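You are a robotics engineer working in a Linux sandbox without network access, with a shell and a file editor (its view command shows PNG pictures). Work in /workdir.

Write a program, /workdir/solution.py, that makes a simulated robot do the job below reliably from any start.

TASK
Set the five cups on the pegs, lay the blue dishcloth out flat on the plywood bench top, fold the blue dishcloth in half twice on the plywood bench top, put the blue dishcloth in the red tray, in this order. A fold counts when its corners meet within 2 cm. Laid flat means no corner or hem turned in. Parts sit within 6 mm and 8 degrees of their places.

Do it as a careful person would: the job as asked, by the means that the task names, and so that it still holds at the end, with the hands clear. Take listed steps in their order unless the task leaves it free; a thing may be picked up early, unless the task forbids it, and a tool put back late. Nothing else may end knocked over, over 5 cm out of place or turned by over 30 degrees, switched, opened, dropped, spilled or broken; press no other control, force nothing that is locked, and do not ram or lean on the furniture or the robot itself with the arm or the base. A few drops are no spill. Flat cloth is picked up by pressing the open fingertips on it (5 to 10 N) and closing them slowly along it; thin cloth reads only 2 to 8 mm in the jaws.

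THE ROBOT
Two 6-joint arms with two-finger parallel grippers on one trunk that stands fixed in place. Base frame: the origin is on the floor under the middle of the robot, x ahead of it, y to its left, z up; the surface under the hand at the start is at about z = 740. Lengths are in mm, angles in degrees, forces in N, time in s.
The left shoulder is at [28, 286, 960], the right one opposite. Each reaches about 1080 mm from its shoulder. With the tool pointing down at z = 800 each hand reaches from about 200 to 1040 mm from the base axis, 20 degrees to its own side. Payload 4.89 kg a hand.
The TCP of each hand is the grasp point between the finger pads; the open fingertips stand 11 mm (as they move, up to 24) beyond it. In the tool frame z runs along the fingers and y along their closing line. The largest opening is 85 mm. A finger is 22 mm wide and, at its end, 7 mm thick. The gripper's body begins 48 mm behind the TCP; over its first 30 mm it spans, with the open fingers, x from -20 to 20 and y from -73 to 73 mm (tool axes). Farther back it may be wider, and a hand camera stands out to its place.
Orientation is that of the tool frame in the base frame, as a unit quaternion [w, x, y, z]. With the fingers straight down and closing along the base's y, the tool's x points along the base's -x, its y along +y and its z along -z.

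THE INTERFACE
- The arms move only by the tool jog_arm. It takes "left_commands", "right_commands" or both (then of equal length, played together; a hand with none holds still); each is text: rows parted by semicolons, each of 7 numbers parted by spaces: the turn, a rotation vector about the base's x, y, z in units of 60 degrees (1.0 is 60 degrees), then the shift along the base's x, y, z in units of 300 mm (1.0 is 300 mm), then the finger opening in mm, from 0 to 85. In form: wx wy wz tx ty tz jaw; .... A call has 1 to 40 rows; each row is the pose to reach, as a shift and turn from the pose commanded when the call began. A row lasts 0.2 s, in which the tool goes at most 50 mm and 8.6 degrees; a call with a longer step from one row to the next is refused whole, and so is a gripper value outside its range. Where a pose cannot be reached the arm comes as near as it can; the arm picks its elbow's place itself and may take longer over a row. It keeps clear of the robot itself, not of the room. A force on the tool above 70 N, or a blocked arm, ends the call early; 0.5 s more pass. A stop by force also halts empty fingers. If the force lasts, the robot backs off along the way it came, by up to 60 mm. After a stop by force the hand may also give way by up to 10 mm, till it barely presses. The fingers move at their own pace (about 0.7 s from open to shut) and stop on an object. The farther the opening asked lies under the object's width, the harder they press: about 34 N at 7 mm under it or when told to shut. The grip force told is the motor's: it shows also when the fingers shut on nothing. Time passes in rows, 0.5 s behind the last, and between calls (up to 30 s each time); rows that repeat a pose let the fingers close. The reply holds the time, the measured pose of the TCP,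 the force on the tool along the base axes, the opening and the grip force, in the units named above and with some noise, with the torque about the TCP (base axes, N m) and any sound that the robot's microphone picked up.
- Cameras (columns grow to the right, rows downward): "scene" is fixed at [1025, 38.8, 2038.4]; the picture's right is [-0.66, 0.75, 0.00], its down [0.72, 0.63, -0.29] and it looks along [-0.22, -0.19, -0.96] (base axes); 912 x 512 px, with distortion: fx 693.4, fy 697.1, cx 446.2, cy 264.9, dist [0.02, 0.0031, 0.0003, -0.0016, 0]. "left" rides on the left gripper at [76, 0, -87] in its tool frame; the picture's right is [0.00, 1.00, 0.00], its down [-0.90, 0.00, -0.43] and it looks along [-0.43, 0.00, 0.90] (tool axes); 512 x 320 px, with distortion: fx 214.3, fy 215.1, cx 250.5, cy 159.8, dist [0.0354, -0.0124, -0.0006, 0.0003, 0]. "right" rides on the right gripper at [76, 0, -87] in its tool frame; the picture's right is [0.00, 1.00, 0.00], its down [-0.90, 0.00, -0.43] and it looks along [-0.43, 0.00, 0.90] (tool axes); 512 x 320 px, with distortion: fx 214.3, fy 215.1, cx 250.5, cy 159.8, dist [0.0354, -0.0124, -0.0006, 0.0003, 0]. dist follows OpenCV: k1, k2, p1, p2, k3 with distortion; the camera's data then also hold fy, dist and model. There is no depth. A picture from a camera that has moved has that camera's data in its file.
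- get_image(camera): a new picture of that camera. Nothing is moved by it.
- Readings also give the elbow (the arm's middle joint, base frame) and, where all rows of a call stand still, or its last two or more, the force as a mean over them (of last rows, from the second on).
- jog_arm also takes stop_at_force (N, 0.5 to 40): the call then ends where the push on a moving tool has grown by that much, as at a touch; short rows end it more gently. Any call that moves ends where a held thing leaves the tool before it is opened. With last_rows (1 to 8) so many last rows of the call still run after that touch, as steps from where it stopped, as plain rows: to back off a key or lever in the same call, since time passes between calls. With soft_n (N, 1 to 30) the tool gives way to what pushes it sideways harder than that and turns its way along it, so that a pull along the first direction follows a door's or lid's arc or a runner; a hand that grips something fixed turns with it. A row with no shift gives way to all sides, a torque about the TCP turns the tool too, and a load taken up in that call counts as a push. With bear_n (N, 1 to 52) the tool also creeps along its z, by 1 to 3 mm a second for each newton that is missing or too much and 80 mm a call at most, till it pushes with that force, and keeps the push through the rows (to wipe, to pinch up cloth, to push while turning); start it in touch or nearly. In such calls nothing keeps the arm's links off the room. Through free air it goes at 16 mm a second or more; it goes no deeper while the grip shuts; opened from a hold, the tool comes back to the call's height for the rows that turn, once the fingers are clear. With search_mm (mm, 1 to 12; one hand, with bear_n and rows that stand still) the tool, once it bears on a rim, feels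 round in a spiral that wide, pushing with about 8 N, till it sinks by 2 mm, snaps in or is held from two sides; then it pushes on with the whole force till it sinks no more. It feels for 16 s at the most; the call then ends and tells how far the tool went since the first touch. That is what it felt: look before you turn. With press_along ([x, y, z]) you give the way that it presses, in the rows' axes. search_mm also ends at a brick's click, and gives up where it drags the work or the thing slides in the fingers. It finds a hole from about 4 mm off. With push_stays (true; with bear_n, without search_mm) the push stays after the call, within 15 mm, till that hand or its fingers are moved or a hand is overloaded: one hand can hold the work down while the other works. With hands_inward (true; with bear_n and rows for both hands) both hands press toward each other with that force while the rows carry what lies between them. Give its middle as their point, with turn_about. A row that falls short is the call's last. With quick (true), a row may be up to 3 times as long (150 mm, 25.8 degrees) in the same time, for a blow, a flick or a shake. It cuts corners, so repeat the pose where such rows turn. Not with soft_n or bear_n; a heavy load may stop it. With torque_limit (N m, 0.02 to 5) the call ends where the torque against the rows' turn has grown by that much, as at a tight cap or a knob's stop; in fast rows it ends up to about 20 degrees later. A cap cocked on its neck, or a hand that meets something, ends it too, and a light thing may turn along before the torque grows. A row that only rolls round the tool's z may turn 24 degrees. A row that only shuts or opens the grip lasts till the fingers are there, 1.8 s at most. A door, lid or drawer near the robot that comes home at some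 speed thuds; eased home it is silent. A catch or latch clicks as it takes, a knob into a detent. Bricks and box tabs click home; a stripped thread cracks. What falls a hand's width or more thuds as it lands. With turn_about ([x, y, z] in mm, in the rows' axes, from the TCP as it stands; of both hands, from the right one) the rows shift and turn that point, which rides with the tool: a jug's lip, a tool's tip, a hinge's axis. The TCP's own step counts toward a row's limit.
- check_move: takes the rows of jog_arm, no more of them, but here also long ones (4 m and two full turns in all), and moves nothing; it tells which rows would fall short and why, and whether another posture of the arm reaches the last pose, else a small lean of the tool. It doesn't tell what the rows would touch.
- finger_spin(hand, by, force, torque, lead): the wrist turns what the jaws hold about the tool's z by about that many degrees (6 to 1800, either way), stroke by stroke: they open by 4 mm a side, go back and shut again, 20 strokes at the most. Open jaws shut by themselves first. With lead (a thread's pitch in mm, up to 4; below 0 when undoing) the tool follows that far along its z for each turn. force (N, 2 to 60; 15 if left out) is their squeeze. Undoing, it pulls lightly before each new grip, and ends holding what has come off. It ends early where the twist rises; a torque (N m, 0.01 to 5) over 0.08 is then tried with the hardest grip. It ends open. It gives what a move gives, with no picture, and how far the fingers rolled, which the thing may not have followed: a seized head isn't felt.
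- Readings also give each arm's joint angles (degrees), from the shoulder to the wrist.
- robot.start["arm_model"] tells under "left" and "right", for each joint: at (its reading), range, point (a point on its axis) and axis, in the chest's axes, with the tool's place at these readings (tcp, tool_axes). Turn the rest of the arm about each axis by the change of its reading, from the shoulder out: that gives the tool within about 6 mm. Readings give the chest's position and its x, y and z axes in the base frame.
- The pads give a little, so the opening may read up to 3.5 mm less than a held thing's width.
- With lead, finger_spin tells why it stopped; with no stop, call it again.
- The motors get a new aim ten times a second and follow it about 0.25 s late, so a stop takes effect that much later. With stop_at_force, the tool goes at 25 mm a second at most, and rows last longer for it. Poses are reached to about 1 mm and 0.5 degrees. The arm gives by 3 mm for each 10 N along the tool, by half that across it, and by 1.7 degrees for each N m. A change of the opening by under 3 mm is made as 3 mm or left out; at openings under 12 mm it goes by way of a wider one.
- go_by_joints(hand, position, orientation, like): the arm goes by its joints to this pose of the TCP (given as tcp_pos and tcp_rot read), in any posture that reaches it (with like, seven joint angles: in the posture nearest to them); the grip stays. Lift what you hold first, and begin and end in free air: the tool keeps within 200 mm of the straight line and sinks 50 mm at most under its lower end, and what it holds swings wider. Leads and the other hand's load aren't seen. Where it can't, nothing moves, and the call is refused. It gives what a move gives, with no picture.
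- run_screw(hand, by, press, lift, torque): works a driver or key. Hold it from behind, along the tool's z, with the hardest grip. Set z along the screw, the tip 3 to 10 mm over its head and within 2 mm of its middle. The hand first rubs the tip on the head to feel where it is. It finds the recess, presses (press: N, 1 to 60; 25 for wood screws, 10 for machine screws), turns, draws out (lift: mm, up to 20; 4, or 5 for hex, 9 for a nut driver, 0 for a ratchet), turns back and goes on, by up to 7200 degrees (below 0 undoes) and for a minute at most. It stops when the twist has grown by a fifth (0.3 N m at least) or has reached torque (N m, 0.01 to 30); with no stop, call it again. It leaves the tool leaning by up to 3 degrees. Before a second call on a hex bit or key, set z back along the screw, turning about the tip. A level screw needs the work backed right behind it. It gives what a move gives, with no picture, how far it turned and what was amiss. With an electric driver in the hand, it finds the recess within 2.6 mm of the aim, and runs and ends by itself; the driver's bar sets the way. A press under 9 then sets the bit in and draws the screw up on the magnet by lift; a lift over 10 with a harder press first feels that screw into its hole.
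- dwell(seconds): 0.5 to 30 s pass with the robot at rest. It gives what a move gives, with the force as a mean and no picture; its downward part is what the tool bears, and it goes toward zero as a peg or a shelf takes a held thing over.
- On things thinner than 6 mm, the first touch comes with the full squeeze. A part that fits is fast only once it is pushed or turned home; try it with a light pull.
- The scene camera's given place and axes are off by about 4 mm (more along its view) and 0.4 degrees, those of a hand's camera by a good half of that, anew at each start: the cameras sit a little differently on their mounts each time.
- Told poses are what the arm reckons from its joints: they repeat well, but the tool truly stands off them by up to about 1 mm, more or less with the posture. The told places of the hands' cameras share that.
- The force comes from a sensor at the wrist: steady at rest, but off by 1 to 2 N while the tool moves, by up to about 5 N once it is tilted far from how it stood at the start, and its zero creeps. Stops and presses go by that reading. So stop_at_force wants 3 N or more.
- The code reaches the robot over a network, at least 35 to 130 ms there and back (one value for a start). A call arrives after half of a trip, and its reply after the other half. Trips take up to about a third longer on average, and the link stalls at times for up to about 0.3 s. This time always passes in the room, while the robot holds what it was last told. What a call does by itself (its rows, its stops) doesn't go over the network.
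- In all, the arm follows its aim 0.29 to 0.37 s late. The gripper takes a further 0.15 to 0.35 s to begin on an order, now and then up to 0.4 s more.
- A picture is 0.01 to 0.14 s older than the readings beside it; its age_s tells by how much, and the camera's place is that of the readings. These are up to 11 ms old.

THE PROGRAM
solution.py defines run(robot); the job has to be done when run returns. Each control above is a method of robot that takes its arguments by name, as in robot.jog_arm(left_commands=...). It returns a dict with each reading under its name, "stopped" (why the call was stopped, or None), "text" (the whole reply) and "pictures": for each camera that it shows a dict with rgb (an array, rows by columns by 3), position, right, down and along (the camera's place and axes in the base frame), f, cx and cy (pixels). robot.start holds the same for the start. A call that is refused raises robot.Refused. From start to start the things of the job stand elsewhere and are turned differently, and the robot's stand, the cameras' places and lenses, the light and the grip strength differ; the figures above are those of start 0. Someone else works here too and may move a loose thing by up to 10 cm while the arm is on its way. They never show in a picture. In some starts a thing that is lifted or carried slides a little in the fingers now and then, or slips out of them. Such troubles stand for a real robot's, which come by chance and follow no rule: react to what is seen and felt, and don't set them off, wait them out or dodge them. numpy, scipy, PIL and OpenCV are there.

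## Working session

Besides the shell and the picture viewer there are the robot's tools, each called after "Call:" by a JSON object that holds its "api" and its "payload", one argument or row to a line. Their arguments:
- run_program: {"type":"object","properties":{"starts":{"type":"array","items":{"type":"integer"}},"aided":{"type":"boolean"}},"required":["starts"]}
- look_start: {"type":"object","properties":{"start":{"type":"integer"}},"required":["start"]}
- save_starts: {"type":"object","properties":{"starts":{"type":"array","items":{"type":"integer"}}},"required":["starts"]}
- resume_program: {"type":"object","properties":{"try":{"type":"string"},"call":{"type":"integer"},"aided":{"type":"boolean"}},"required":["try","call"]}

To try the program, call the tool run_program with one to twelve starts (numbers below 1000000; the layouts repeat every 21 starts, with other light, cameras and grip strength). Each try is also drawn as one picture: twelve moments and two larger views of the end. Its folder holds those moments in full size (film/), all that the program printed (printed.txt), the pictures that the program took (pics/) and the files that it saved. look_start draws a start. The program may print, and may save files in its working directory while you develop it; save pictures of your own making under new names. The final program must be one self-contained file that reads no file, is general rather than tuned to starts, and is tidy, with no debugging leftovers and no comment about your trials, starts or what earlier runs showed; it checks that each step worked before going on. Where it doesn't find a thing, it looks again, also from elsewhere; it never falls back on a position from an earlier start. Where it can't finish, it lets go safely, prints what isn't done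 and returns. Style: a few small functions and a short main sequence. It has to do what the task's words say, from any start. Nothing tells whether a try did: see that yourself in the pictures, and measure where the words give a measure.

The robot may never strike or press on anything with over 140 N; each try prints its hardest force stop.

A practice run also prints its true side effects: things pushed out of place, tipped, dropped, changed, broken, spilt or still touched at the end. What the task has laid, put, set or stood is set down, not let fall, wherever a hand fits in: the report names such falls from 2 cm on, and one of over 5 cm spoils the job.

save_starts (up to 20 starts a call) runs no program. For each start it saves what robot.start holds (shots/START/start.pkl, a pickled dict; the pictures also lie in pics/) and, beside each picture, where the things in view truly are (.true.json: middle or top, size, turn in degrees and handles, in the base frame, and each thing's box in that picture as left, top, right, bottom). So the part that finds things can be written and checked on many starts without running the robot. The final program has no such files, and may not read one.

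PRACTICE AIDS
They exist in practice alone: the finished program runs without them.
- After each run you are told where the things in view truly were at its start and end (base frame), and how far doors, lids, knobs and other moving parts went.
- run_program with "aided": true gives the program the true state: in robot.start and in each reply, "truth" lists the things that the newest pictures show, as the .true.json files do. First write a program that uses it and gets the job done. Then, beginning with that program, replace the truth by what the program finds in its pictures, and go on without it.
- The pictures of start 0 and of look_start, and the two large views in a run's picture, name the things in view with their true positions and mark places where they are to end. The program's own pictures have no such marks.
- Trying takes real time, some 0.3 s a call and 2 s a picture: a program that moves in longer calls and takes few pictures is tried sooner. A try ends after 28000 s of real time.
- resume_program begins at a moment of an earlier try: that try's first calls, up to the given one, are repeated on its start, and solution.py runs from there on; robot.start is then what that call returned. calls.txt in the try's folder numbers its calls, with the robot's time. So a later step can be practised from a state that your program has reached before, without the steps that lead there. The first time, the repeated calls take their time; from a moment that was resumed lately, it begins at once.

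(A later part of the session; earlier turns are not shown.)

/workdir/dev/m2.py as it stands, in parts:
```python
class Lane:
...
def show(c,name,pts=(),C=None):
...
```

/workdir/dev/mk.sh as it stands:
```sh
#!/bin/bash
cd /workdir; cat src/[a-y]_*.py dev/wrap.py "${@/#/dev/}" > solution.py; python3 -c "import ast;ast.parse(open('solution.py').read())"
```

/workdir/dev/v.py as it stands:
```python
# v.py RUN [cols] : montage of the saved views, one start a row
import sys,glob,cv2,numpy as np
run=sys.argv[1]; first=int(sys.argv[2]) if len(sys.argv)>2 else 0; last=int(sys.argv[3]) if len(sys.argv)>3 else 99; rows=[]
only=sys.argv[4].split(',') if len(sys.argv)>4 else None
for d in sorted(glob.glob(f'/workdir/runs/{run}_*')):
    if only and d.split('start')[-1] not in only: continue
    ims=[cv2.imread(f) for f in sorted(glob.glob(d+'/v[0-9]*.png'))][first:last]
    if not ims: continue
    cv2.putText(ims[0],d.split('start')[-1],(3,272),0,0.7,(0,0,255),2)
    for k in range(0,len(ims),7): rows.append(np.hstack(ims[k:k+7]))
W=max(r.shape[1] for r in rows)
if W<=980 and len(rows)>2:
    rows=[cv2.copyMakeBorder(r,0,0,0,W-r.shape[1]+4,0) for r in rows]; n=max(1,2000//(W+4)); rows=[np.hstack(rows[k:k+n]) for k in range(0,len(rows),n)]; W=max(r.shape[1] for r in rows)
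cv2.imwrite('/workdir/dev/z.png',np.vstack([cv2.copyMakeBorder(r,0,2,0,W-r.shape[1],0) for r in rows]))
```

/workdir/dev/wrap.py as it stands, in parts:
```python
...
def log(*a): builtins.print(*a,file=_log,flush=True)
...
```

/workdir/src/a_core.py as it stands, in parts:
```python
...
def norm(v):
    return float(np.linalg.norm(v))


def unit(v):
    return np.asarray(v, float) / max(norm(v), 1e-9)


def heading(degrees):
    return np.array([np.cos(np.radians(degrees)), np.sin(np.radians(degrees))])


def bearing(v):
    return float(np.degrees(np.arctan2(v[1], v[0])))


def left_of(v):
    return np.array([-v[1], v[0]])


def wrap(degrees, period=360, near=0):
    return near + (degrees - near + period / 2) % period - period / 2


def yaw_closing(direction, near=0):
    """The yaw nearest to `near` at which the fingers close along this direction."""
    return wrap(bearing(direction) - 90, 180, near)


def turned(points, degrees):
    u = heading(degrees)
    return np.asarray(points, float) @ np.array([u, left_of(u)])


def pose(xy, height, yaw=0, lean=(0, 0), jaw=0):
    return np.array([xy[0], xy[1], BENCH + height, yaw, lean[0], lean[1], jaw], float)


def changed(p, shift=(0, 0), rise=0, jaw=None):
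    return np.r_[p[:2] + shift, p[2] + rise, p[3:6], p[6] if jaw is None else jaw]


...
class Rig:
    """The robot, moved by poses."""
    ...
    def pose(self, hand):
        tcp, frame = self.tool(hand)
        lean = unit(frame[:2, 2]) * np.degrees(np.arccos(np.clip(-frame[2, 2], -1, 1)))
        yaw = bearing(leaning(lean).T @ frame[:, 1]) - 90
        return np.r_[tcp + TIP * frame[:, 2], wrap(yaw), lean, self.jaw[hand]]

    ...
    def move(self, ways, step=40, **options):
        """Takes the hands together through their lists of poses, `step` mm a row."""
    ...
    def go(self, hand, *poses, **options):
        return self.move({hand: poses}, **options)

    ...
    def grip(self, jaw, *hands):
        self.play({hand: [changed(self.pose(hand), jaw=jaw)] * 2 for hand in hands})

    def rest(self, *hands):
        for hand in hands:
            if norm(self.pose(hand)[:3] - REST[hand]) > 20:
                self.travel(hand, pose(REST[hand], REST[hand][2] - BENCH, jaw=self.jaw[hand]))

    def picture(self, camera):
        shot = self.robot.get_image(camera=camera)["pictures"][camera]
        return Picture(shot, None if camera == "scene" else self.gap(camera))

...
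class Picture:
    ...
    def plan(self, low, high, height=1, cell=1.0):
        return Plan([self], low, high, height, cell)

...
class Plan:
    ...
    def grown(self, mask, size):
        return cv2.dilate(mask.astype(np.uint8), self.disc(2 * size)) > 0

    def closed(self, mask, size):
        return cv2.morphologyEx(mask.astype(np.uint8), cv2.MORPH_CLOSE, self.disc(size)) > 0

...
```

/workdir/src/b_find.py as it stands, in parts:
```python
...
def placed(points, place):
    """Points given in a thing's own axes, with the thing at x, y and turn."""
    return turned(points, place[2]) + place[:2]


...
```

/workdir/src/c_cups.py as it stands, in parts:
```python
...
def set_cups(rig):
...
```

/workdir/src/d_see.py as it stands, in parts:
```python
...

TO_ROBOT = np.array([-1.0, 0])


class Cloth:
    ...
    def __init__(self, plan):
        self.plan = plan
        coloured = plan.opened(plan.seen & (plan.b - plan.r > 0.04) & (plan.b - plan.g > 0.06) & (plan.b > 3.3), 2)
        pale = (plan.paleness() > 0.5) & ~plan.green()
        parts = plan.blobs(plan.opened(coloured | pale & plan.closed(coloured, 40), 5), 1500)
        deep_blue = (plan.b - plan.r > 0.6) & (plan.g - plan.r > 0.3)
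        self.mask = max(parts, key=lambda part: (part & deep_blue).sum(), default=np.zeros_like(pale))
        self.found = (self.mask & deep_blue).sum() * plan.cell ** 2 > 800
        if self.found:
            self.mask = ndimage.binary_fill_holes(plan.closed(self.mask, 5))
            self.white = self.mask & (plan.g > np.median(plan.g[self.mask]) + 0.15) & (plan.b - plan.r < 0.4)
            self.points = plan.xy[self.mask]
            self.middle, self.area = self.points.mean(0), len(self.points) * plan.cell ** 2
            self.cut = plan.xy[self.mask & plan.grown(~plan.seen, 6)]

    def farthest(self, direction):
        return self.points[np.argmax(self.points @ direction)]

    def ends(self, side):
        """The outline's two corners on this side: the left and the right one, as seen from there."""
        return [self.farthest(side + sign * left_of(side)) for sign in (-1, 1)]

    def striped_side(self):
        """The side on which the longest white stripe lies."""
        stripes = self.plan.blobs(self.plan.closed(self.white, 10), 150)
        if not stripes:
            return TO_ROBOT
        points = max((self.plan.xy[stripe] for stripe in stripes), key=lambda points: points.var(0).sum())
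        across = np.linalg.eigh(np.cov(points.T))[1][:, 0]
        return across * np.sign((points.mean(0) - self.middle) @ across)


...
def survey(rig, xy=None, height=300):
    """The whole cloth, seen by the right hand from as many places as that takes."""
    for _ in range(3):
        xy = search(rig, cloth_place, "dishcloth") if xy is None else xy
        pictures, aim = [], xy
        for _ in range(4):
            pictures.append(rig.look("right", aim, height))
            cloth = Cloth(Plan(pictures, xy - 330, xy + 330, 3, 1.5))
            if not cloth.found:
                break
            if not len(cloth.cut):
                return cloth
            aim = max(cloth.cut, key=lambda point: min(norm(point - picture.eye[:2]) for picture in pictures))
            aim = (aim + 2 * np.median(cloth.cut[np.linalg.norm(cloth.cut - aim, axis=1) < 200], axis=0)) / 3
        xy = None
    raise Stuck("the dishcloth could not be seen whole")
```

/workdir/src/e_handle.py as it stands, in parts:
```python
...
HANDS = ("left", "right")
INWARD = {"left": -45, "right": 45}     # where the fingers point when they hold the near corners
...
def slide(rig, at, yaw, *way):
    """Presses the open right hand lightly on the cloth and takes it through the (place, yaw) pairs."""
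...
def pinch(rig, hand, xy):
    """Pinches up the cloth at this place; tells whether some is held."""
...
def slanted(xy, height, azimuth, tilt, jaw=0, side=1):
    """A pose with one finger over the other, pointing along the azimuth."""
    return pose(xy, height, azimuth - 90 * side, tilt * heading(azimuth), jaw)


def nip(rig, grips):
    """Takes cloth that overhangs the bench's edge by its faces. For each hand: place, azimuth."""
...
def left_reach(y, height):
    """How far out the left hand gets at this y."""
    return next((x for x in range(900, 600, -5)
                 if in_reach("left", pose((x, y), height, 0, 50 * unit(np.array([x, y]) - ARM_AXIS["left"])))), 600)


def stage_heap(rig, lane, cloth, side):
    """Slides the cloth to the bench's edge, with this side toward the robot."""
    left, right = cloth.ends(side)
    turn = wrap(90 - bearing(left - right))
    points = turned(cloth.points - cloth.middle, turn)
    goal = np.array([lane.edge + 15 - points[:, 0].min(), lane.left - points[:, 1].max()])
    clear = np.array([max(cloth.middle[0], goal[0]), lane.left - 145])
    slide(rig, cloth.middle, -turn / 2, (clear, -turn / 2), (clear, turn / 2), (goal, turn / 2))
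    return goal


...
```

View /workdir/dev/z.png

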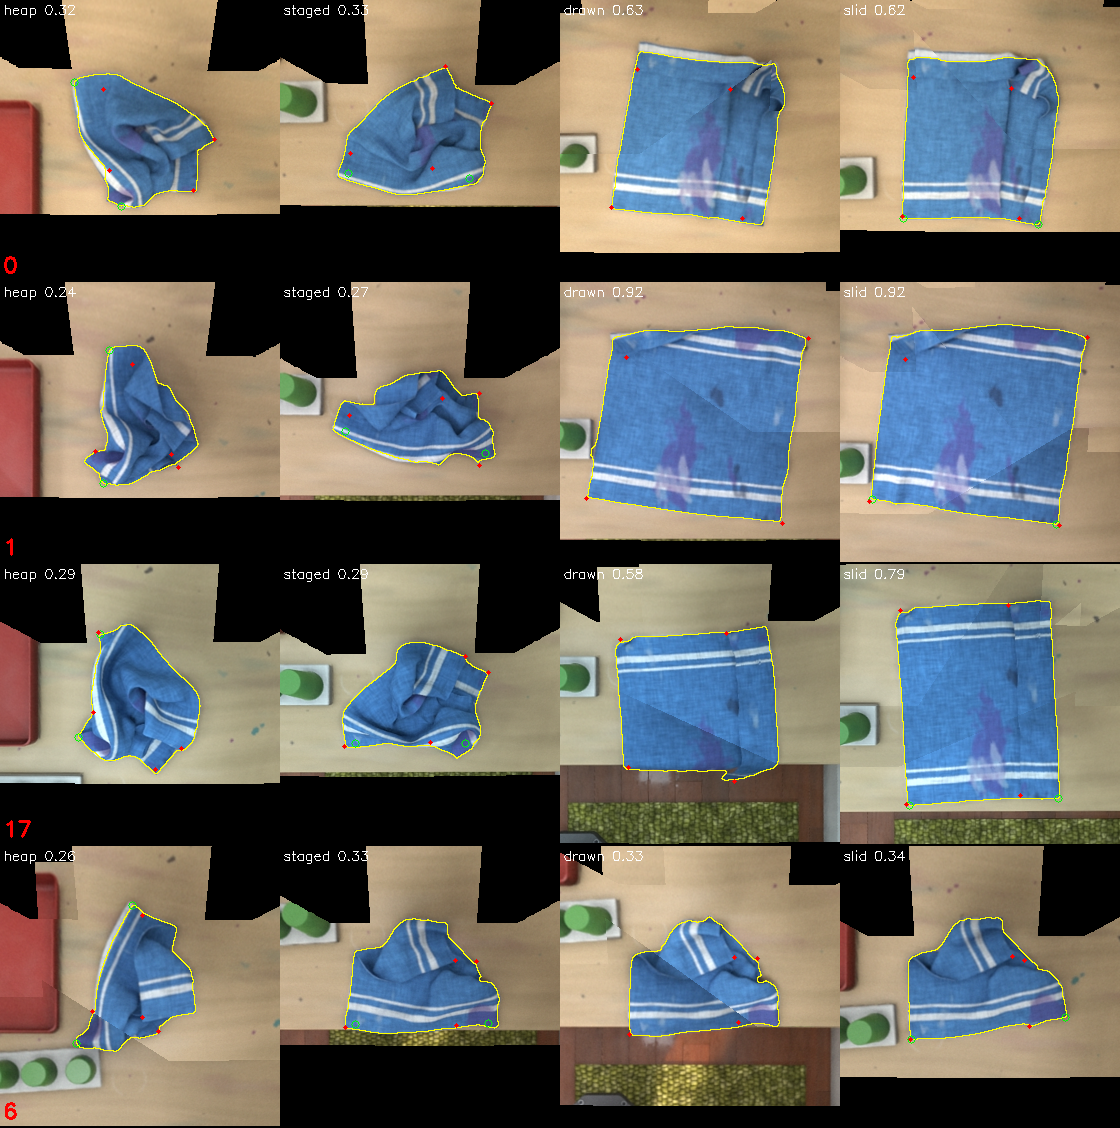

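```bash
cd /workdir && grep -n "stopped\|!!" runs/032_start1/log.txt | tail -8 | cut -c1-150; tail -32 runs/032_start6/log.txt | head -20 | cut -c1-130
python3 - <<'E'
s=open('src/d_see.py').read()
s=s.replace("coloured | pale & plan.closed(coloured, 40)","coloured | pale & plan.grown(coloured, 13)")
s=s.replace('''    def striped_side(self):''','''    def frame(self):
        """The corners of the smallest rectangle round the outline: near left, near right, far right, far left."""
        middle, size, turn = cv2.minAreaRect(self.points.astype(np.float32))
        size = np.add(size if abs(wrap(turn, 180)) < 45 else size[::-1], self.plan.cell)
        return placed(np.array([(-1, 1), (-1, -1), (1, -1), (1, 1)]) * size / 2, np.r_[middle, wrap(turn, 90)])

    def shortfalls(self):
        """How far the outline stays from each corner of its frame."""
        return [np.linalg.norm(self.points - corner, axis=1).min() for corner in self.frame()]

    def striped_side(self):''')
s=s.replace('''TO_ROBOT = np.array([-1.0, 0])
''','''SIDE = 284                      # the dishcloth's length and width
TO_ROBOT, TO_LEFT = np.array([-1.0, 0]), np.array([0, 1.0])
''')
s=s.replace("pictures, aim = [], xy\n","pictures, aim = [], xy + 40 * TO_ROBOT\n")
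open('src/d_see.py','w').write(s)
s=open('src/e_handle.py').read()
a=s.index('def stage_heap')
s=s[:a]+'''def shift(rig, lane, cloth, point, goal, turn=0):
    """Slides the cloth, pulling near its leading edge, so that it turns by so much and `point` comes to `goal`."""
    def moved(xy):
        return goal + turned(xy - point, turn)

    way = unit(moved(cloth.middle) - cloth.middle)
    depth = ndimage.distance_transform_edt(cloth.mask)[cloth.mask] * cloth.plan.cell
    spots = cloth.points[depth > min(50, 0.8 * depth.max())]
    ashore = np.minimum(spots[:, 0], moved(spots)[:, 0]) - lane.edge - 18 - 35 * abs(way[1])
    at = spots[np.argmax((spots - cloth.middle) @ way - 2 * abs((spots - cloth.middle) @ left_of(way)) + 9 * np.minimum(ashore, 0))]
    yaw = yaw_closing(left_of(way))
    slide(rig, at, yaw, (moved(at), yaw + turn))
    return survey(rig, moved(cloth.middle))


def together(rig, *stages, step=25):
    """Takes both hands through pairs of poses."""
    return rig.move(dict(zip(HANDS, zip(*stages))), step=step)


def back_off(rig, hands, back=32):
    """Lets go of a face grip and draws the fingers out from under the cloth."""
    held = {hand: rig.pose(hand) for hand in hands}
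    rig.grip(20, *hands)
    rig.move({hand: [changed(p, -back * unit(p[4:6]), 4, 20), changed(p, -(back + 10) * unit(p[4:6]), 70, 20)]
              for hand, p in held.items()}, step=12)
'''
open('src/e_handle.py','w').write(s)
open('src/f_spread.py','w').write('''

# ---------------------------------------------------------------- spreading the cloth

def stage_heap(rig, lane, cloth):
    """Slides the heap to the bench's edge, with its striped hem toward the robot."""
    left, right = cloth.ends(cloth.striped_side())
    turn = wrap(90 - bearing(left - right))
    points = turned(cloth.points - cloth.middle, turn)
    goal = np.array([lane.edge + 45 - points[:, 0].min(), lane.left - 10 - points[:, 1].max()])
    clear = np.array([max(cloth.middle[0], goal[0]), lane.left - SIDE / 2])
    slide(rig, cloth.middle, -turn / 2, (clear, -turn / 2), (clear, turn / 2), (goal, turn / 2))
    return survey(rig, goal, 260)


def draw_over_edge(rig, lane, cloth, side):
    """Hangs the cloth before the bench by the two corners on one side, and draws it over the edge onto the top."""
    grips = sorted((xy + 16 * unit(cloth.middle - xy) for xy in cloth.ends(side)), key=lambda xy: xy[0] - xy[1])
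    span, angle = norm(grips[1] - grips[0]), bearing(grips[1] - grips[0])

    def at(x, height, angle=-90):
        left = np.array([x, lane.left - 25])
        return pose(left, height, 90, (0, -25)), pose(left + span * heading(angle), height, 90)

    rig.rest("right")
    if all(pinch(rig, hand, xy) for hand, xy in zip(HANDS, grips)):
        together(rig, at(grips[0][0], 110, angle), at(lane.edge + 10, 290, (angle - 90) / 2), at(lane.edge - 60, 260))
        rig.go("right", changed(rig.pose("right"), (0, span - 300)), step=3, stop_at_force=3)
        span = rig.pose("left")[1] - rig.pose("right")[1] - 8
        together(rig, at(lane.edge - 70, 250), at(lane.edge - 70, 50))
        rig.robot.dwell(seconds=1.5)
        far = min(left_reach(lane.left - 25, 50), lane.edge + SIDE + 30)
        together(rig, at(far - 40, 50), at(far, 45), step=15)
    rig.grip(45, *HANDS)
    rig.move({hand: [changed(rig.pose(hand), rise=70)] for hand in HANDS})
    rig.rest("left")
    return survey(rig, np.array([lane.edge + 110, lane.left - SIDE / 2]))


def pull_ashore(rig, lane, cloth, margin):
    """Slides the cloth away from the edge till all of it lies that far in."""
    for _ in range(3):
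        near, far = cloth.farthest(TO_ROBOT), cloth.farthest(-TO_ROBOT)
        if near[0] > lane.edge + margin - 8:
            break
        short = lane.edge + margin - (near[0] if near[0] > lane.edge - 5 else min(near[0], far[0] - SIDE - 10))
        cloth = shift(rig, lane, cloth, near, near + (short, min(0, lane.left - cloth.farthest(TO_LEFT)[1])))
    return cloth


def take_near_corners(rig, lane, cloth):
    """Slides the near hem over the edge and takes its corners by their faces; gives the corners' places."""
    for _ in range(4):
        left, right = cloth.ends(TO_ROBOT)
        if max(abs(left[0] - lane.edge + 32), abs(right[0] - lane.edge + 32)) < 7 and abs(left[1] - lane.left) < 15:
            break
        cloth = shift(rig, lane, cloth, left, np.array([lane.edge - 32, lane.left]), wrap(90 - bearing(left - right)))
    corners = cloth.ends(TO_ROBOT)
    grips = {hand: (np.array([min(xy[0] + 21, lane.edge - 11), xy[1] + 21 * np.sign(INWARD[hand])]), INWARD[hand])
             for hand, xy in zip(HANDS, corners)}
    if nip(rig, grips):
        return [grips[hand][0] for hand in HANDS]
    back_off(rig, HANDS)
    return None


def holding(grips, x, height, tilt=30, aside=0):
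    """Both hands' poses with the near hem held taut at this x."""
    middle, span = (grips[0][1] + grips[1][1]) / 2 + aside, norm(grips[0] - grips[1])
    return [slanted(np.array([x, middle - side * span / 2]), height, INWARD[hand], tilt, 0, side)
            for hand, side in zip(HANDS, (-1, 1))]


def lay_out(rig, lane, grips):
    """Hangs the cloth by its near corners and lays it down toward the robot."""
    drop = SIDE - 20
    far = min(left_reach(grips[0][1], drop), lane.edge + SIDE + 40)
    together(rig, holding(grips, lane.edge, 50, 45), holding(grips, lane.edge + 100, 200), holding(grips, far, drop + 45))
    rig.robot.dwell(seconds=2)
    together(rig, holding(grips, far, drop + 14), holding(grips, far - 35, drop - 15), holding(grips, far - drop + 15, 50, 45),
             holding(grips, far - drop - 20, 14, 52), step=15)
    back_off(rig, HANDS)
    rig.rest("left")
    return survey(rig, np.array([far - 130, lane.left - SIDE / 2]))


def sides_of(corners):
    return np.linalg.norm(corners - np.roll(corners, -1, 0), axis=1)


def is_flat(cloth):
    sides = sides_of(cloth.frame())
    return sides.min() > SIDE - 12 and max(cloth.shortfalls()) < 11 and cloth.area > 0.94 * sides[0] * sides[1]


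def near_hem_is_open(cloth):
    left, right = cloth.ends(TO_ROBOT)
    return abs(norm(left - right) - SIDE) < 16 and cloth.area > 0.6 * SIDE ** 2
''')
open('src/g_fold.py','w').write('''

# ---------------------------------------------------------------- folding

def fold_sheet(rig, lane, grips):
    """Lands the far hem by the edge, lays half of the cloth away from the robot and the other half back over it."""
    drop, hem = SIDE - 20, lane.edge + 35
    together(rig, holding(grips, lane.edge, 50, 45), holding(grips, lane.edge + 90, 200), holding(grips, lane.edge + 90, drop + 40),
             holding(grips, hem, drop + 40))
    rig.robot.dwell(seconds=3)
    together(rig, holding(grips, hem, drop + 14), holding(grips, hem + 30, drop - 15), holding(grips, hem + 150, 125), step=12)
    MID(rig)
    together(rig, holding(grips, hem + 135, 95), holding(grips, hem + 70, 45, 45), holding(grips, hem + 22, 16, 50), step=12)
    MID(rig)
    back_off(rig, HANDS)
    rig.rest("left")
    return survey(rig, np.array([hem + 70, lane.left - SIDE / 2]))
''')
E
python3 - <<'E'
s=open('/workdir/dev/m2.py').read()
open('/workdir/dev/common.py','w').write(s[:s.index('@dev')]+'''
def MID(rig): rig.picture('left'); rig.picture('right')
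def S(rig,c,name,pts=()):
    t=rig.robot.cloth; show(c,name+' %.2f'%t['lies_open'],pts,t['own_corners'])
    log('##',name,'call',rig.robot.n,'open',t['lies_open'],'top',t['top_z']-740,'sides',sides_of(c.frame())[:2],'short',np.array(c.shortfalls()),'area %.2f'%(c.area/SIDE**2),'hem %.0f'%norm(np.subtract(*c.ends(TO_ROBOT))),[[int(v) for v in q] for q in t['own_corners']])
''')
E
cat > dev/m3.py <<'E'
@dev
def run(robot):
    rig=Rig(robot); rack=set_cups(rig); lane=Lane(rack); robot.verbose=True; rig.rest('right')
    cloth=survey(rig)
    for k in range(6):
        if is_flat(cloth): break
        if near_hem_is_open(cloth):
            grips=take_near_corners(rig,lane,cloth)
            cloth=lay_out(rig,lane,grips) if grips else survey(rig,cloth.middle); name='F'
        elif cloth.area>0.52*SIDE**2:
            cloth=draw_over_edge(rig,lane,cloth,TO_LEFT); name='left'
        else:
            cloth=pull_ashore(rig,lane,stage_heap(rig,lane,cloth),30); S(rig,cloth,'staged',cloth.ends(TO_ROBOT))
            cloth=draw_over_edge(rig,lane,cloth,TO_ROBOT); name='near'
        cloth=pull_ashore(rig,lane,cloth,30); S(rig,cloth,name)
    grips=take_near_corners(rig,lane,cloth)
    S(rig,fold_sheet(rig,lane,grips),'fold')
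E
dev/mk.sh common.py m3.py
```

```text
37:  j37 t=73 r [733.2, -140.5, 791.0] gap=34.0 g=26.0 F=[0.1, 0.3, 0.8] stopped in row 14 (right hand): the force on the tool changed by as mu
49:  j49 t=96 r [732.9, -194.9, 790.7] gap=34.9 g=32.1 F=[0.3, -0.3, 1.0] stopped in row 14 (right hand): the force on the tool changed by as mu
61:  j61 t=120 r [732.5, -251.0, 789.8] gap=36.7 g=42.9 F=[0.8, 0.3, 0.8] stopped in row 14 (right hand): the force on the tool changed by as mu
71:  j71 t=139 r [924.0, -352.8, 762.2] gap=70.4 g=0.2 F=[0.5, 0.2, 0.9] stopped in row 7 (right hand): the force on the tool changed by as muc
79:  j79 t=161 l [677.8, -305.3, 765.1] gap=40.0 g=0.1 F=[-0.9, 1.0, 2.5] stopped in row 6 (left hand): the force on the tool changed by as much
83:  j83 t=175 r [645.1, -521.0, 769.0] gap=39.6 g=0.0 F=[-0.4, -0.1, 1.9] stopped in row 6 (right hand): the force on the tool changed by as muc
88:  j87 t=189 r [523.6, -562.6, 1024.2] gap=3.2 g=7.2 F=[-0.1, 2.0, -0.3] stopped in row 11 (right hand): the force on the tool changed by as mu
104:  j98 t=217 r [830.5, -438.5, 757.5] gap=70.0 g=0.2 F=[-0.1, -0.2, 1.4] stopped in row 8 (right hand): the force on the tool changed by as muc
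  p75 right
  j76 t=148 r [480.1, -559.8, 984.1] gap=85.2 g=0.0 F=[0.7, 0.2, -0.3] 
  p77 scene [[820, -253, 741], [790, -352, 750], [810, -328, 780], [963, -328, 741]] 0.26 799
  j78 t=151 r [902.6, -327.6, 943.1] gap=85.2 g=0.1 F=[0.7, -0.7, -0.3] 
  p79 right [[820, -253, 741], [790, -352, 750], [810, -328, 780], [963, -328, 741]] 0.26 799
  j80 t=153 r [805.7, -271.6, 939.7] gap=85.2 g=0.0 F=[1.9, 0.0, 0.1] 
  p81 right [[820, -253, 741], [790, -352, 750], [810, -328, 780], [963, -328, 741]] 0.26 799
  j82 t=156 r [859.4, -322.7, 778.8] gap=70.4 g=0.0 F=[1.4, 0.2, 0.1] 
  j83 t=158 r [859.5, -322.6, 761.3] gap=70.4 g=1.1 F=[0.1, 0.3, 2.1] stopped in row 7 (right hand): the force on the tool changed
  j84 t=167 r [671.4, -395.4, 759.8] gap=70.7 g=1.8 F=[2.1, -1.0, 4.4] 
  j85 t=168 r [660.1, -392.7, 760.3] gap=70.7 g=2.0 F=[1.6, -0.4, 3.0] 
  j86 t=169 r [659.3, -392.8, 839.4] gap=70.4 g=0.1 F=[0.2, -0.7, -0.6] 
  j87 t=173 r [716.6, -392.3, 898.3] gap=85.2 g=0.0 F=[1.2, -0.1, -0.3] 
  p88 right [[584, -442, 741], [680, -471, 741], [681, -440, 752], [581, -275, 741]] 0.33 784
  j89 t=175 r [479.4, -560.5, 984.7] gap=85.2 g=0.1 F=[0.2, -0.4, -0.1] 
  j90 t=179 l [585.9, -290.9, 780.2] gap=40.5 g=0.0 F=[0.0, -0.4, 0.8] 
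  j91 t=181 l [586.3, -291.3, 763.3] gap=40.8 g=0.1 F=[0.3, 0.6, 1.3] stopped in row 7 (left hand): the force on the tool changed 
  j92 t=184 l [586.9, -291.2, 764.8] gap=0.0 g=31.3 F=[1.4, -1.6, 7.5] 
  j93 t=185 l [585.9, -290.1, 773.3] gap=0.0 g=31.7 F=[0.3, -0.2, 0.2] stopped in row 2 (left hand): the held thing left the tool;
False
```

Call:
{"api": "run_program", "payload": {
  "starts": [0,1,6,17],
  "aided": true
}}

```text
start 0: the program ran to its end; ended at 718 s after 321 calls; force stops 0; side effects: none; picture: runs/033_start0/film.png
truly, at the start (base frame, mm): cup drainer middle [729.0, -135.0, 761.0], turned -89.0 degrees; green dosing cup middle [644.0, 54.0, 760.0], turned 39.0 degrees; green dosing cup middle [629.0, -21.0, 760.0], turned 103.0 degrees; green dosing cup middle [772.0, -428.0, 760.0], turned -113.0 degrees; green dosing cup middle [648.0, -202.0, 760.0], turned -86.0 degrees; green dosing cup middle [651.0, -364.0, 760.0], turned 156.0 degrees; blue dishcloth middle [942.0, -350.0, 757.0], its own corners [[910.0, -305.0, 741.0], [880.0, -431.0, 754.0], [956.0, -463.0, 741.0], [1032.0, -296.0, 741.0]], 32% lying open; plywood bench top top [888.0, -336.0, 740.0], turned -90.0 degrees; cloth tray top [896.0, -95.0, 744.0], turned -90.0 degrees; white squeeze bottle middle [748.0, 90.0, 778.0], turned -82.0 degrees; purple tip cap middle [663.0, 187.0, 748.0], turned -180.0 degrees; pink nozzle middle [728.0, 177.0, 757.0], turned -180.0 degrees; black tip cap middle [663.0, 242.0, 748.0], turned -180.0 degrees; white nozzle middle [728.0, 239.0, 757.0], turned 180.0 degrees; purple squeeze bottle middle [838.0, 90.0, 778.0], turned -101.0 degrees; white tip cap middle [663.0, 297.0, 748.0], turned -180.0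 degrees
truly, at the end (base frame, mm): cup drainer middle [728.0, -135.0, 761.0], turned -89.0 degrees; green dosing cup middle [723.0, -24.0, 772.0], turned 100.0 degrees; green dosing cup middle [724.0, -79.0, 772.0], turned -164.0 degrees; green dosing cup middle [729.0, -245.0, 772.0], turned -21.0 degrees; green dosing cup middle [726.0, -135.0, 772.0], turned 12.0 degrees; green dosing cup middle [727.0, -190.0, 772.0], turned -109.0 degrees; blue dishcloth middle [696.0, -370.0, 748.0], its own corners [[614.0, -495.0, 741.0], [683.0, -359.0, 748.0], [634.0, -246.0, 741.0], [634.0, -497.0, 741.0]], 41% lying open; plywood bench top top [888.0, -336.0, 740.0], turned -90.0 degrees; cloth tray top [896.0, -95.0, 744.0], turned -90.0 degrees; black tip cap middle [663.0, 242.0, 748.0], turned -180.0 degrees; purple tip cap middle [663.0, 187.0, 748.0], turned -180.0 degrees; red tray middle [896.0, -95.0, 752.0], turned -90.0 degrees; white tip cap middle [663.0, 297.0, 748.0], turned -180.0 degrees; pink tip cap middle [663.0, 352.0, 748.0], turned -180.0 degrees; white nozzle middle [728.0, 239.0, 757.0], turned 180.0 degrees; pink nozzle middle [728.0, 177.0, 757.0], turned -180.0 degrees

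start 1: the program ran to its end; ended at 842 s after 433 calls; force stops 0; side effects: none; picture: runs/033_start1/film.png
truly, at the start (base frame, mm): cup drainer middle [732.0, -141.0, 761.0], turned -91.0 degrees; green dosing cup middle [632.0, -237.0, 760.0], turned 62.0 degrees; green dosing cup middle [636.0, 16.0, 760.0], turned -167.0 degrees; green dosing cup middle [619.0, -165.0, 760.0], turned -178.0 degrees; green dosing cup middle [692.0, -405.0, 760.0], turned -137.0 degrees; green dosing cup middle [652.0, -95.0, 760.0], turned 81.0 degrees; blue dishcloth middle [907.0, -357.0, 760.0], its own corners [[879.0, -286.0, 741.0], [855.0, -410.0, 754.0], [874.0, -400.0, 772.0], [1010.0, -342.0, 741.0]], 24% lying open; cloth tray top [896.0, -95.0, 744.0], turned -90.0 degrees; white squeeze bottle middle [748.0, 90.0, 778.0], turned -82.0 degrees; purple tip cap middle [663.0, 187.0, 748.0], turned 180.0 degrees; pink nozzle middle [728.0, 177.0, 757.0], turned 180.0 degrees; purple squeeze bottle middle [838.0, 90.0, 778.0], turned -101.0 degrees; black tip cap middle [663.0, 242.0, 748.0], turned 180.0 degrees; white nozzle middle [728.0, 239.0, 757.0], turned 180.0 degrees; white tip cap middle [663.0, 297.0, 748.0], turned 180.0 degrees; black nozzle middle [728.0, 301.0, 757.0], turned 180.0 degrees
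truly, at the end (base frame, mm): cup drainer middle [732.0, -141.0, 761.0], turned -91.0 degrees; green dosing cup middle [733.0, -197.0, 772.0], turned 151.0 degrees; green dosing cup middle [736.0, -32.0, 772.0], turned -77.0 degrees; green dosing cup middle [734.0, -141.0, 772.0], turned -47.0 degrees; green dosing cup middle [732.0, -252.0, 772.0], turned -47.0 degrees; green dosing cup middle [735.0, -86.0, 772.0], turned 151.0 degrees; blue dishcloth middle [706.0, -447.0, 745.0], its own corners [[764.0, -605.0, 741.0], [745.0, -582.0, 744.0], [725.0, -289.0, 741.0], [734.0, -315.0, 743.0]], 50% lying open; plywood bench top top [888.0, -337.0, 740.0], turned -90.0 degrees; cloth tray top [896.0, -95.0, 744.0], turned -90.0 degrees; black tip cap middle [663.0, 242.0, 748.0], turned 180.0 degrees; yellow t-shirt middle [744.0, -785.0, 764.0], its own corners (two of the hem, then the upper outer ends) [[736.0, -755.0, 741.0], [725.0, -777.0, 741.0], [767.0, -834.0, 741.0], [663.0, -769.0, 747.0]], the middle of its top edge [805.0, -784.0, 750.0], 23% lying open; purple tip cap middle [663.0, 187.0, 748.0], turned 180.0 degrees; white nozzle middle [728.0, 239.0, 757.0], turned 180.0 degrees; pink nozzle middle [728.0, 177.0, 757.0], turned 180.0 degrees; white squeeze bottle middle [748.0, 90.0, 778.0], turned -82.0 degrees; purple squeeze bottle middle [838.0, 90.0, 778.0], turned -101.0 degrees

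start 6: the program ran to its end; ended at 912 s after 485 calls; force stops 0; side effects: none; picture: runs/033_start6/film.png
truly, at the start (base frame, mm): cup drainer middle [730.0, -128.0, 761.0], turned -86.0 degrees; green dosing cup middle [645.0, 11.0, 760.0], turned 175.0 degrees; green dosing cup middle [619.0, -70.0, 760.0], turned 177.0 degrees; green dosing cup middle [611.0, -367.0, 760.0], turned -148.0 degrees; green dosing cup middle [614.0, -153.0, 760.0], turned 132.0 degrees; green dosing cup middle [643.0, -289.0, 760.0], turned -144.0 degrees; blue dishcloth middle [845.0, -321.0, 760.0], its own corners [[820.0, -253.0, 741.0], [790.0, -352.0, 750.0], [810.0, -328.0, 780.0], [963.0, -328.0, 741.0]], 26% lying open; plywood bench top top [888.0, -336.0, 740.0], turned -90.0 degrees; cloth tray top [896.0, -95.0, 744.0], turned -90.0 degrees; white squeeze bottle middle [748.0, 90.0, 778.0], turned -82.0 degrees; purple tip cap middle [663.0, 187.0, 748.0], turned -180.0 degrees; pink nozzle middle [728.0, 177.0, 757.0], turned -180.0 degrees; purple squeeze bottle middle [838.0, 90.0, 778.0], turned -101.0 degrees; black tip cap middle [663.0, 242.0, 748.0], turned -180.0 degrees; white nozzle middle [728.0, 239.0, 757.0], turned 180.0 degrees; white tip cap middle [663.0, 297.0, 748.0], turned -180.0 degrees
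truly, at the end (base frame, mm): cup drainer middle [729.0, -128.0, 761.0], turned -86.0 degrees; green dosing cup middle [719.0, -18.0, 772.0], turned -92.0 degrees; green dosing cup middle [723.0, -72.0, 772.0], turned -119.0 degrees; green dosing cup middle [734.0, -237.0, 772.0], turned -55.0 degrees; green dosing cup middle [727.0, -127.0, 772.0], turned -133.0 degrees; green dosing cup middle [731.0, -182.0, 772.0], turned -61.0 degrees; blue dishcloth middle [703.0, -437.0, 745.0], its own corners [[735.0, -599.0, 741.0], [724.0, -568.0, 741.0], [695.0, -273.0, 741.0], [728.0, -310.0, 741.0]], 49% lying open; plywood bench top top [888.0, -336.0, 740.0], turned -90.0 degrees; cloth tray top [896.0, -95.0, 744.0], turned -90.0 degrees; black tip cap middle [663.0, 242.0, 748.0], turned -180.0 degrees; yellow t-shirt middle [744.0, -785.0, 764.0], its own corners (two of the hem, then the upper outer ends) [[737.0, -755.0, 741.0], [725.0, -777.0, 741.0], [768.0, -834.0, 741.0], [664.0, -768.0, 747.0]], the middle of its top edge [805.0, -784.0, 750.0], 23% lying open; purple tip cap middle [663.0, 187.0, 748.0], turned -180.0 degrees; white nozzle middle [728.0, 239.0, 757.0], turned 180.0 degrees; pink nozzle middle [728.0, 177.0, 757.0], turned -180.0 degrees; white squeeze bottle middle [756.0, 104.0, 778.0], turned -70.0 degrees; purple squeeze bottle middle [838.0, 90.0, 778.0], turned -101.0 degrees

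start 17: the program ran to its end; ended at 154 s after 79 calls; force stops 0; side effects: none; picture: runs/033_start17/film.png
truly, at the start (base frame, mm): cup drainer middle [712.0, -234.0, 761.0], turned -90.0 degrees; green dosing cup middle [666.0, 8.0, 760.0], turned 71.0 degrees; green dosing cup middle [619.0, -62.0, 760.0], turned 118.0 degrees; green dosing cup middle [762.0, -542.0, 760.0], turned -24.0 degrees; green dosing cup middle [630.0, -166.0, 760.0], turned 103.0 degrees; green dosing cup middle [739.0, -434.0, 760.0], turned 111.0 degrees; blue dishcloth middle [836.0, -450.0, 760.0], its own corners [[831.0, -387.0, 741.0], [745.0, -480.0, 762.0], [777.0, -519.0, 750.0], [950.0, -395.0, 741.0]], 29% lying open; plywood bench top top [888.0, -436.0, 740.0], turned -90.0 degrees; cloth tray top [896.0, -195.0, 744.0], turned -90.0 degrees; purple tip cap middle [663.0, 87.0, 748.0], turned -180.0 degrees; white squeeze bottle middle [748.0, -10.0, 778.0], turned -82.0 degrees; pink nozzle middle [728.0, 77.0, 757.0], turned -180.0 degrees; black tip cap middle [663.0, 142.0, 748.0], turned -180.0 degrees; white nozzle middle [728.0, 139.0, 757.0], turned 180.0 degrees; white tip cap middle [663.0, 197.0, 748.0], turned -180.0 degrees; black nozzle middle [728.0, 201.0, 757.0], turned 180.0 degrees
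truly, at the end (base frame, mm): cup drainer middle [722.0, -258.0, 761.0], turned -92.0 degrees; green dosing cup middle [725.0, -151.0, 772.0], turned 158.0 degrees; green dosing cup middle [725.0, -205.0, 772.0], turned 114.0 degrees; green dosing cup middle [720.0, -370.0, 772.0], turned 46.0 degrees; green dosing cup middle [722.0, -261.0, 772.0], turned -177.0 degrees; green dosing cup middle [722.0, -314.0, 772.0], turned 168.0 degrees; blue dishcloth middle [721.0, -502.0, 753.0], its own corners [[697.0, -450.0, 741.0], [652.0, -589.0, 742.0], [698.0, -605.0, 741.0], [808.0, -388.0, 741.0]], 34% lying open; plywood bench top top [888.0, -436.0, 740.0], turned -90.0 degrees; cloth tray top [896.0, -195.0, 744.0], turned -90.0 degrees; red tray middle [896.0, -195.0, 752.0], turned -90.0 degrees; white squeeze bottle middle [748.0, -10.0, 778.0], turned -82.0 degrees
and, xy) for hand, xy in zip(HANDS, grips)):
           ~~~~~^^^^^^^^^^^^^^^
  File "solution.py", line 565, in pinch
    rig.travel(hand, changed(p, rise=80), changed(p, rise=16))
    ~~~~~~~~~~^^^^^^^^^^^^^^^^^^^^^^^^^^^^^^^^^^^^^^^^^^^^^^^^
  File "solution.py", line 155, in travel
    raise Stuck(f"the {hand} hand was stopped on its way")
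<run_path>.Stuck: the left hand was stopped on its way
```

```bash
cd /workdir && python3 dev/v.py 033; grep -h "real\|Error\|Stuck\|!!\|##" runs/033*/log.txt | cut -c1-250
```

```text
## staged call 79 open 0.34 top 54.0 sides [222.7 202.1] short [ 8.  33.8 49.6 79.3] area 0.39 hem 211 [[663, -443, 741], [748, -541, 745], [818, -487, 741], [696, -315, 741]]
## near call 99 open 0.72 top 36.0 sides [292.5 254.8] short [11.7 13.5 34.7 16.8] area 0.83 hem 266 [[789, -481, 747], [622, -504, 750], [645, -269, 741], [848, -321, 742]]
## left call 149 open 0.88 top 25.0 sides [277.  303.9] short [11.   5.4 21.8  2.1] area 0.99 hem 264 [[659, -601, 765], [612, -375, 741], [903, -324, 745], [910, -548, 742]]
## left call 175 open 0.88 top 25.0 sides [277.  304.6] short [17.8  5.3 21.2  2.4] area 0.99 hem 262 [[661, -602, 765], [612, -377, 741], [889, -311, 745], [910, -535, 742]]
## left call 221 open 0.4 top 29.0 sides [158.1 410.9] short [ 45.1  59.9  12.9 118.2] area 0.45 hem 17 [[615, -593, 745], [739, -501, 741], [1026, -562, 748], [740, -533, 741]]
## staged call 229 open 0.38 top 29.0 sides [384.3 157.9] short [115.6  80.   27.6  14.7] area 0.43 hem 381 [[743, -673, 741], [626, -580, 741], [729, -305, 748], [658, -581, 741]]
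## near call 249 open 0.35 top 48.0 sides [350.9 221.3] short [111.8 124.3  12.5   2.4] area 0.40 hem 119 [[836, -623, 745], [728, -535, 742], [861, -305, 749], [647, -489, 741]]
## staged call 255 open 0.35 top 38.0 sides [238.4 305.9] short [  2.   93.2 108.7   6.2] area 0.41 hem 281 [[875, -536, 745], [744, -556, 743], [699, -307, 749], [649, -578, 741]]
## near call 287 open 0.7 top 29.0 sides [277.  309.8] short [67.6 16.7 28.8  6.9] area 0.80 hem 202 [[614, -559, 744], [675, -448, 743], [958, -371, 741], [855, -593, 749]]
  j296 t=671 l [534.9, -256.7, 865.3] gap=54.2 g=0.0 F=[0.8, 2.0, 1.2]  !!hed as far as the arm can: row 14 (row 14: the arm would meet the other arm; short by 24.0 mm and 3.0 degrees)
## fold call 315 open 0.41 top 44.0 sides [268.5 166.8] short [15.5 11.8  4.6 38.5] area 0.47 hem 250 [[614, -495, 741], [683, -359, 748], [634, -246, 741], [634, -497, 741]]
real 942 robot 717.4
## staged call 77 open 0.26 top 58.0 sides [240.4 145.8] short [30.9 11.2 45.6 65.5] area 0.29 hem 233 [[653, -518, 741], [760, -533, 743], [761, -468, 766], [730, -328, 741]]
## near call 97 open 0.81 top 29.0 sides [310.7 255.4] short [15.1 11.1 19.8 14.6] area 0.90 hem 292 [[783, -558, 752], [607, -567, 741], [638, -271, 741], [854, -307, 752]]
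## F call 154 open 0.9 top 18.0 sides [298.9 297.4] short [ 5.1 36.4  5.4 10.3] area 0.99 hem 286 [[885, -609, 742], [658, -589, 741], [612, -299, 741], [900, -316, 741]]
## F call 209 open 0.9 top 18.0 sides [300.8 292.4] short [ 5.8 29.2  5.1 14.3] area 0.98 hem 288 [[876, -617, 742], [648, -588, 741], [625, -294, 741], [904, -325, 741]]
## F call 264 open 0.89 top 16.0 sides [304.8 268.6] short [ 3.4  3.8  7.  12.9] area 0.98 hem 297 [[896, -603, 742], [651, -594, 741], [654, -299, 741], [903, -309, 741]]
## F call 319 open 0.87 top 16.0 sides [304.5 271.5] short [ 4.4  5.7  5.7 12.8] area 0.98 hem 297 [[898, -600, 742], [654, -594, 741], [648, -297, 741], [902, -306, 741]]
## F call 374 open 0.89 top 18.0 sides [307.7 283.6] short [ 3.9 19.6  6.4 16.5] area 0.98 hem 293 [[880, -616, 742], [648, -589, 741], [629, -294, 743], [904, -323, 741]]
## fold call 426 open 0.5 top 29.0 sides [317.2 153.1] short [ 6.3 11.7  3.2 18.8] area 0.56 hem 297 [[764, -605, 741], [745, -582, 744], [725, -289, 741], [734, -315, 743]]
real 1013 robot 841.9
## staged call 77 open 0.34 top 56.0 sides [194.4 206.7] short [34.1 29.3 66.   8.7] area 0.38 hem 152 [[697, -450, 741], [652, -589, 742], [698, -605, 741], [808, -388, 741]]
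    raise Stuck(f"the {hand} hand was stopped on its way")
<run_path>.Stuck: the left hand was stopped on its way
real 162 robot 153.9
## staged call 87 open 0.31 top 51.0 sides [240.2 168.4] short [13.  10.7 64.9 54.1] area 0.35 hem 224 [[634, -453, 741], [742, -477, 741], [722, -454, 759], [621, -291, 741]]
## near call 125 open 0.97 top 18.0 sides [298.6 304.5] short [ 4.6  6.9  7.4 17.5] area 1.09 hem 292 [[907, -597, 741], [615, -579, 741], [633, -287, 741], [909, -313, 758]]
## F call 194 open 0.95 top 18.0 sides [301.5 303. ] short [ 6.5 36.6  8.6 17.8] area 1.07 hem 284 [[908, -589, 741], [666, -553, 741], [616, -295, 741], [892, -299, 758]]
## F call 251 open 0.9 top 19.0 sides [305.8 300. ] short [ 4.8 34.2 11.9 17.6] area 1.01 hem 296 [[868, -614, 741], [646, -571, 743], [624, -280, 741], [893, -325, 759]]
## F call 308 open 0.89 top 18.0 sides [304.4 294.7] short [ 5.  28.   9.2 13.6] area 1.00 hem 293 [[887, -599, 741], [658, -578, 744], [620, -289, 741], [884, -308, 758]]
## F call 367 open 0.9 top 18.0 sides [303.4 299.2] short [ 5.7 30.  11.4 17.1] area 1.01 hem 291 [[883, -601, 741], [656, -572, 745], [625, -283, 741], [895, -310, 758]]
## F call 426 open 0.91 top 19.0 sides [305.9 302.1] short [ 5.  34.9 12.5 17.6] area 1.02 hem 296 [[879, -612, 741], [655, -577, 745], [623, -287, 741], [895, -322, 758]]
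## fold call 478 open 0.49 top 18.0 sides [328.7 156.6] short [ 6.1 19.5  6.  20.3] area 0.56 hem 302 [[735, -599, 741], [724, -568, 741], [695, -273, 741], [728, -310, 741]]
real 1052 robot 912.2
```

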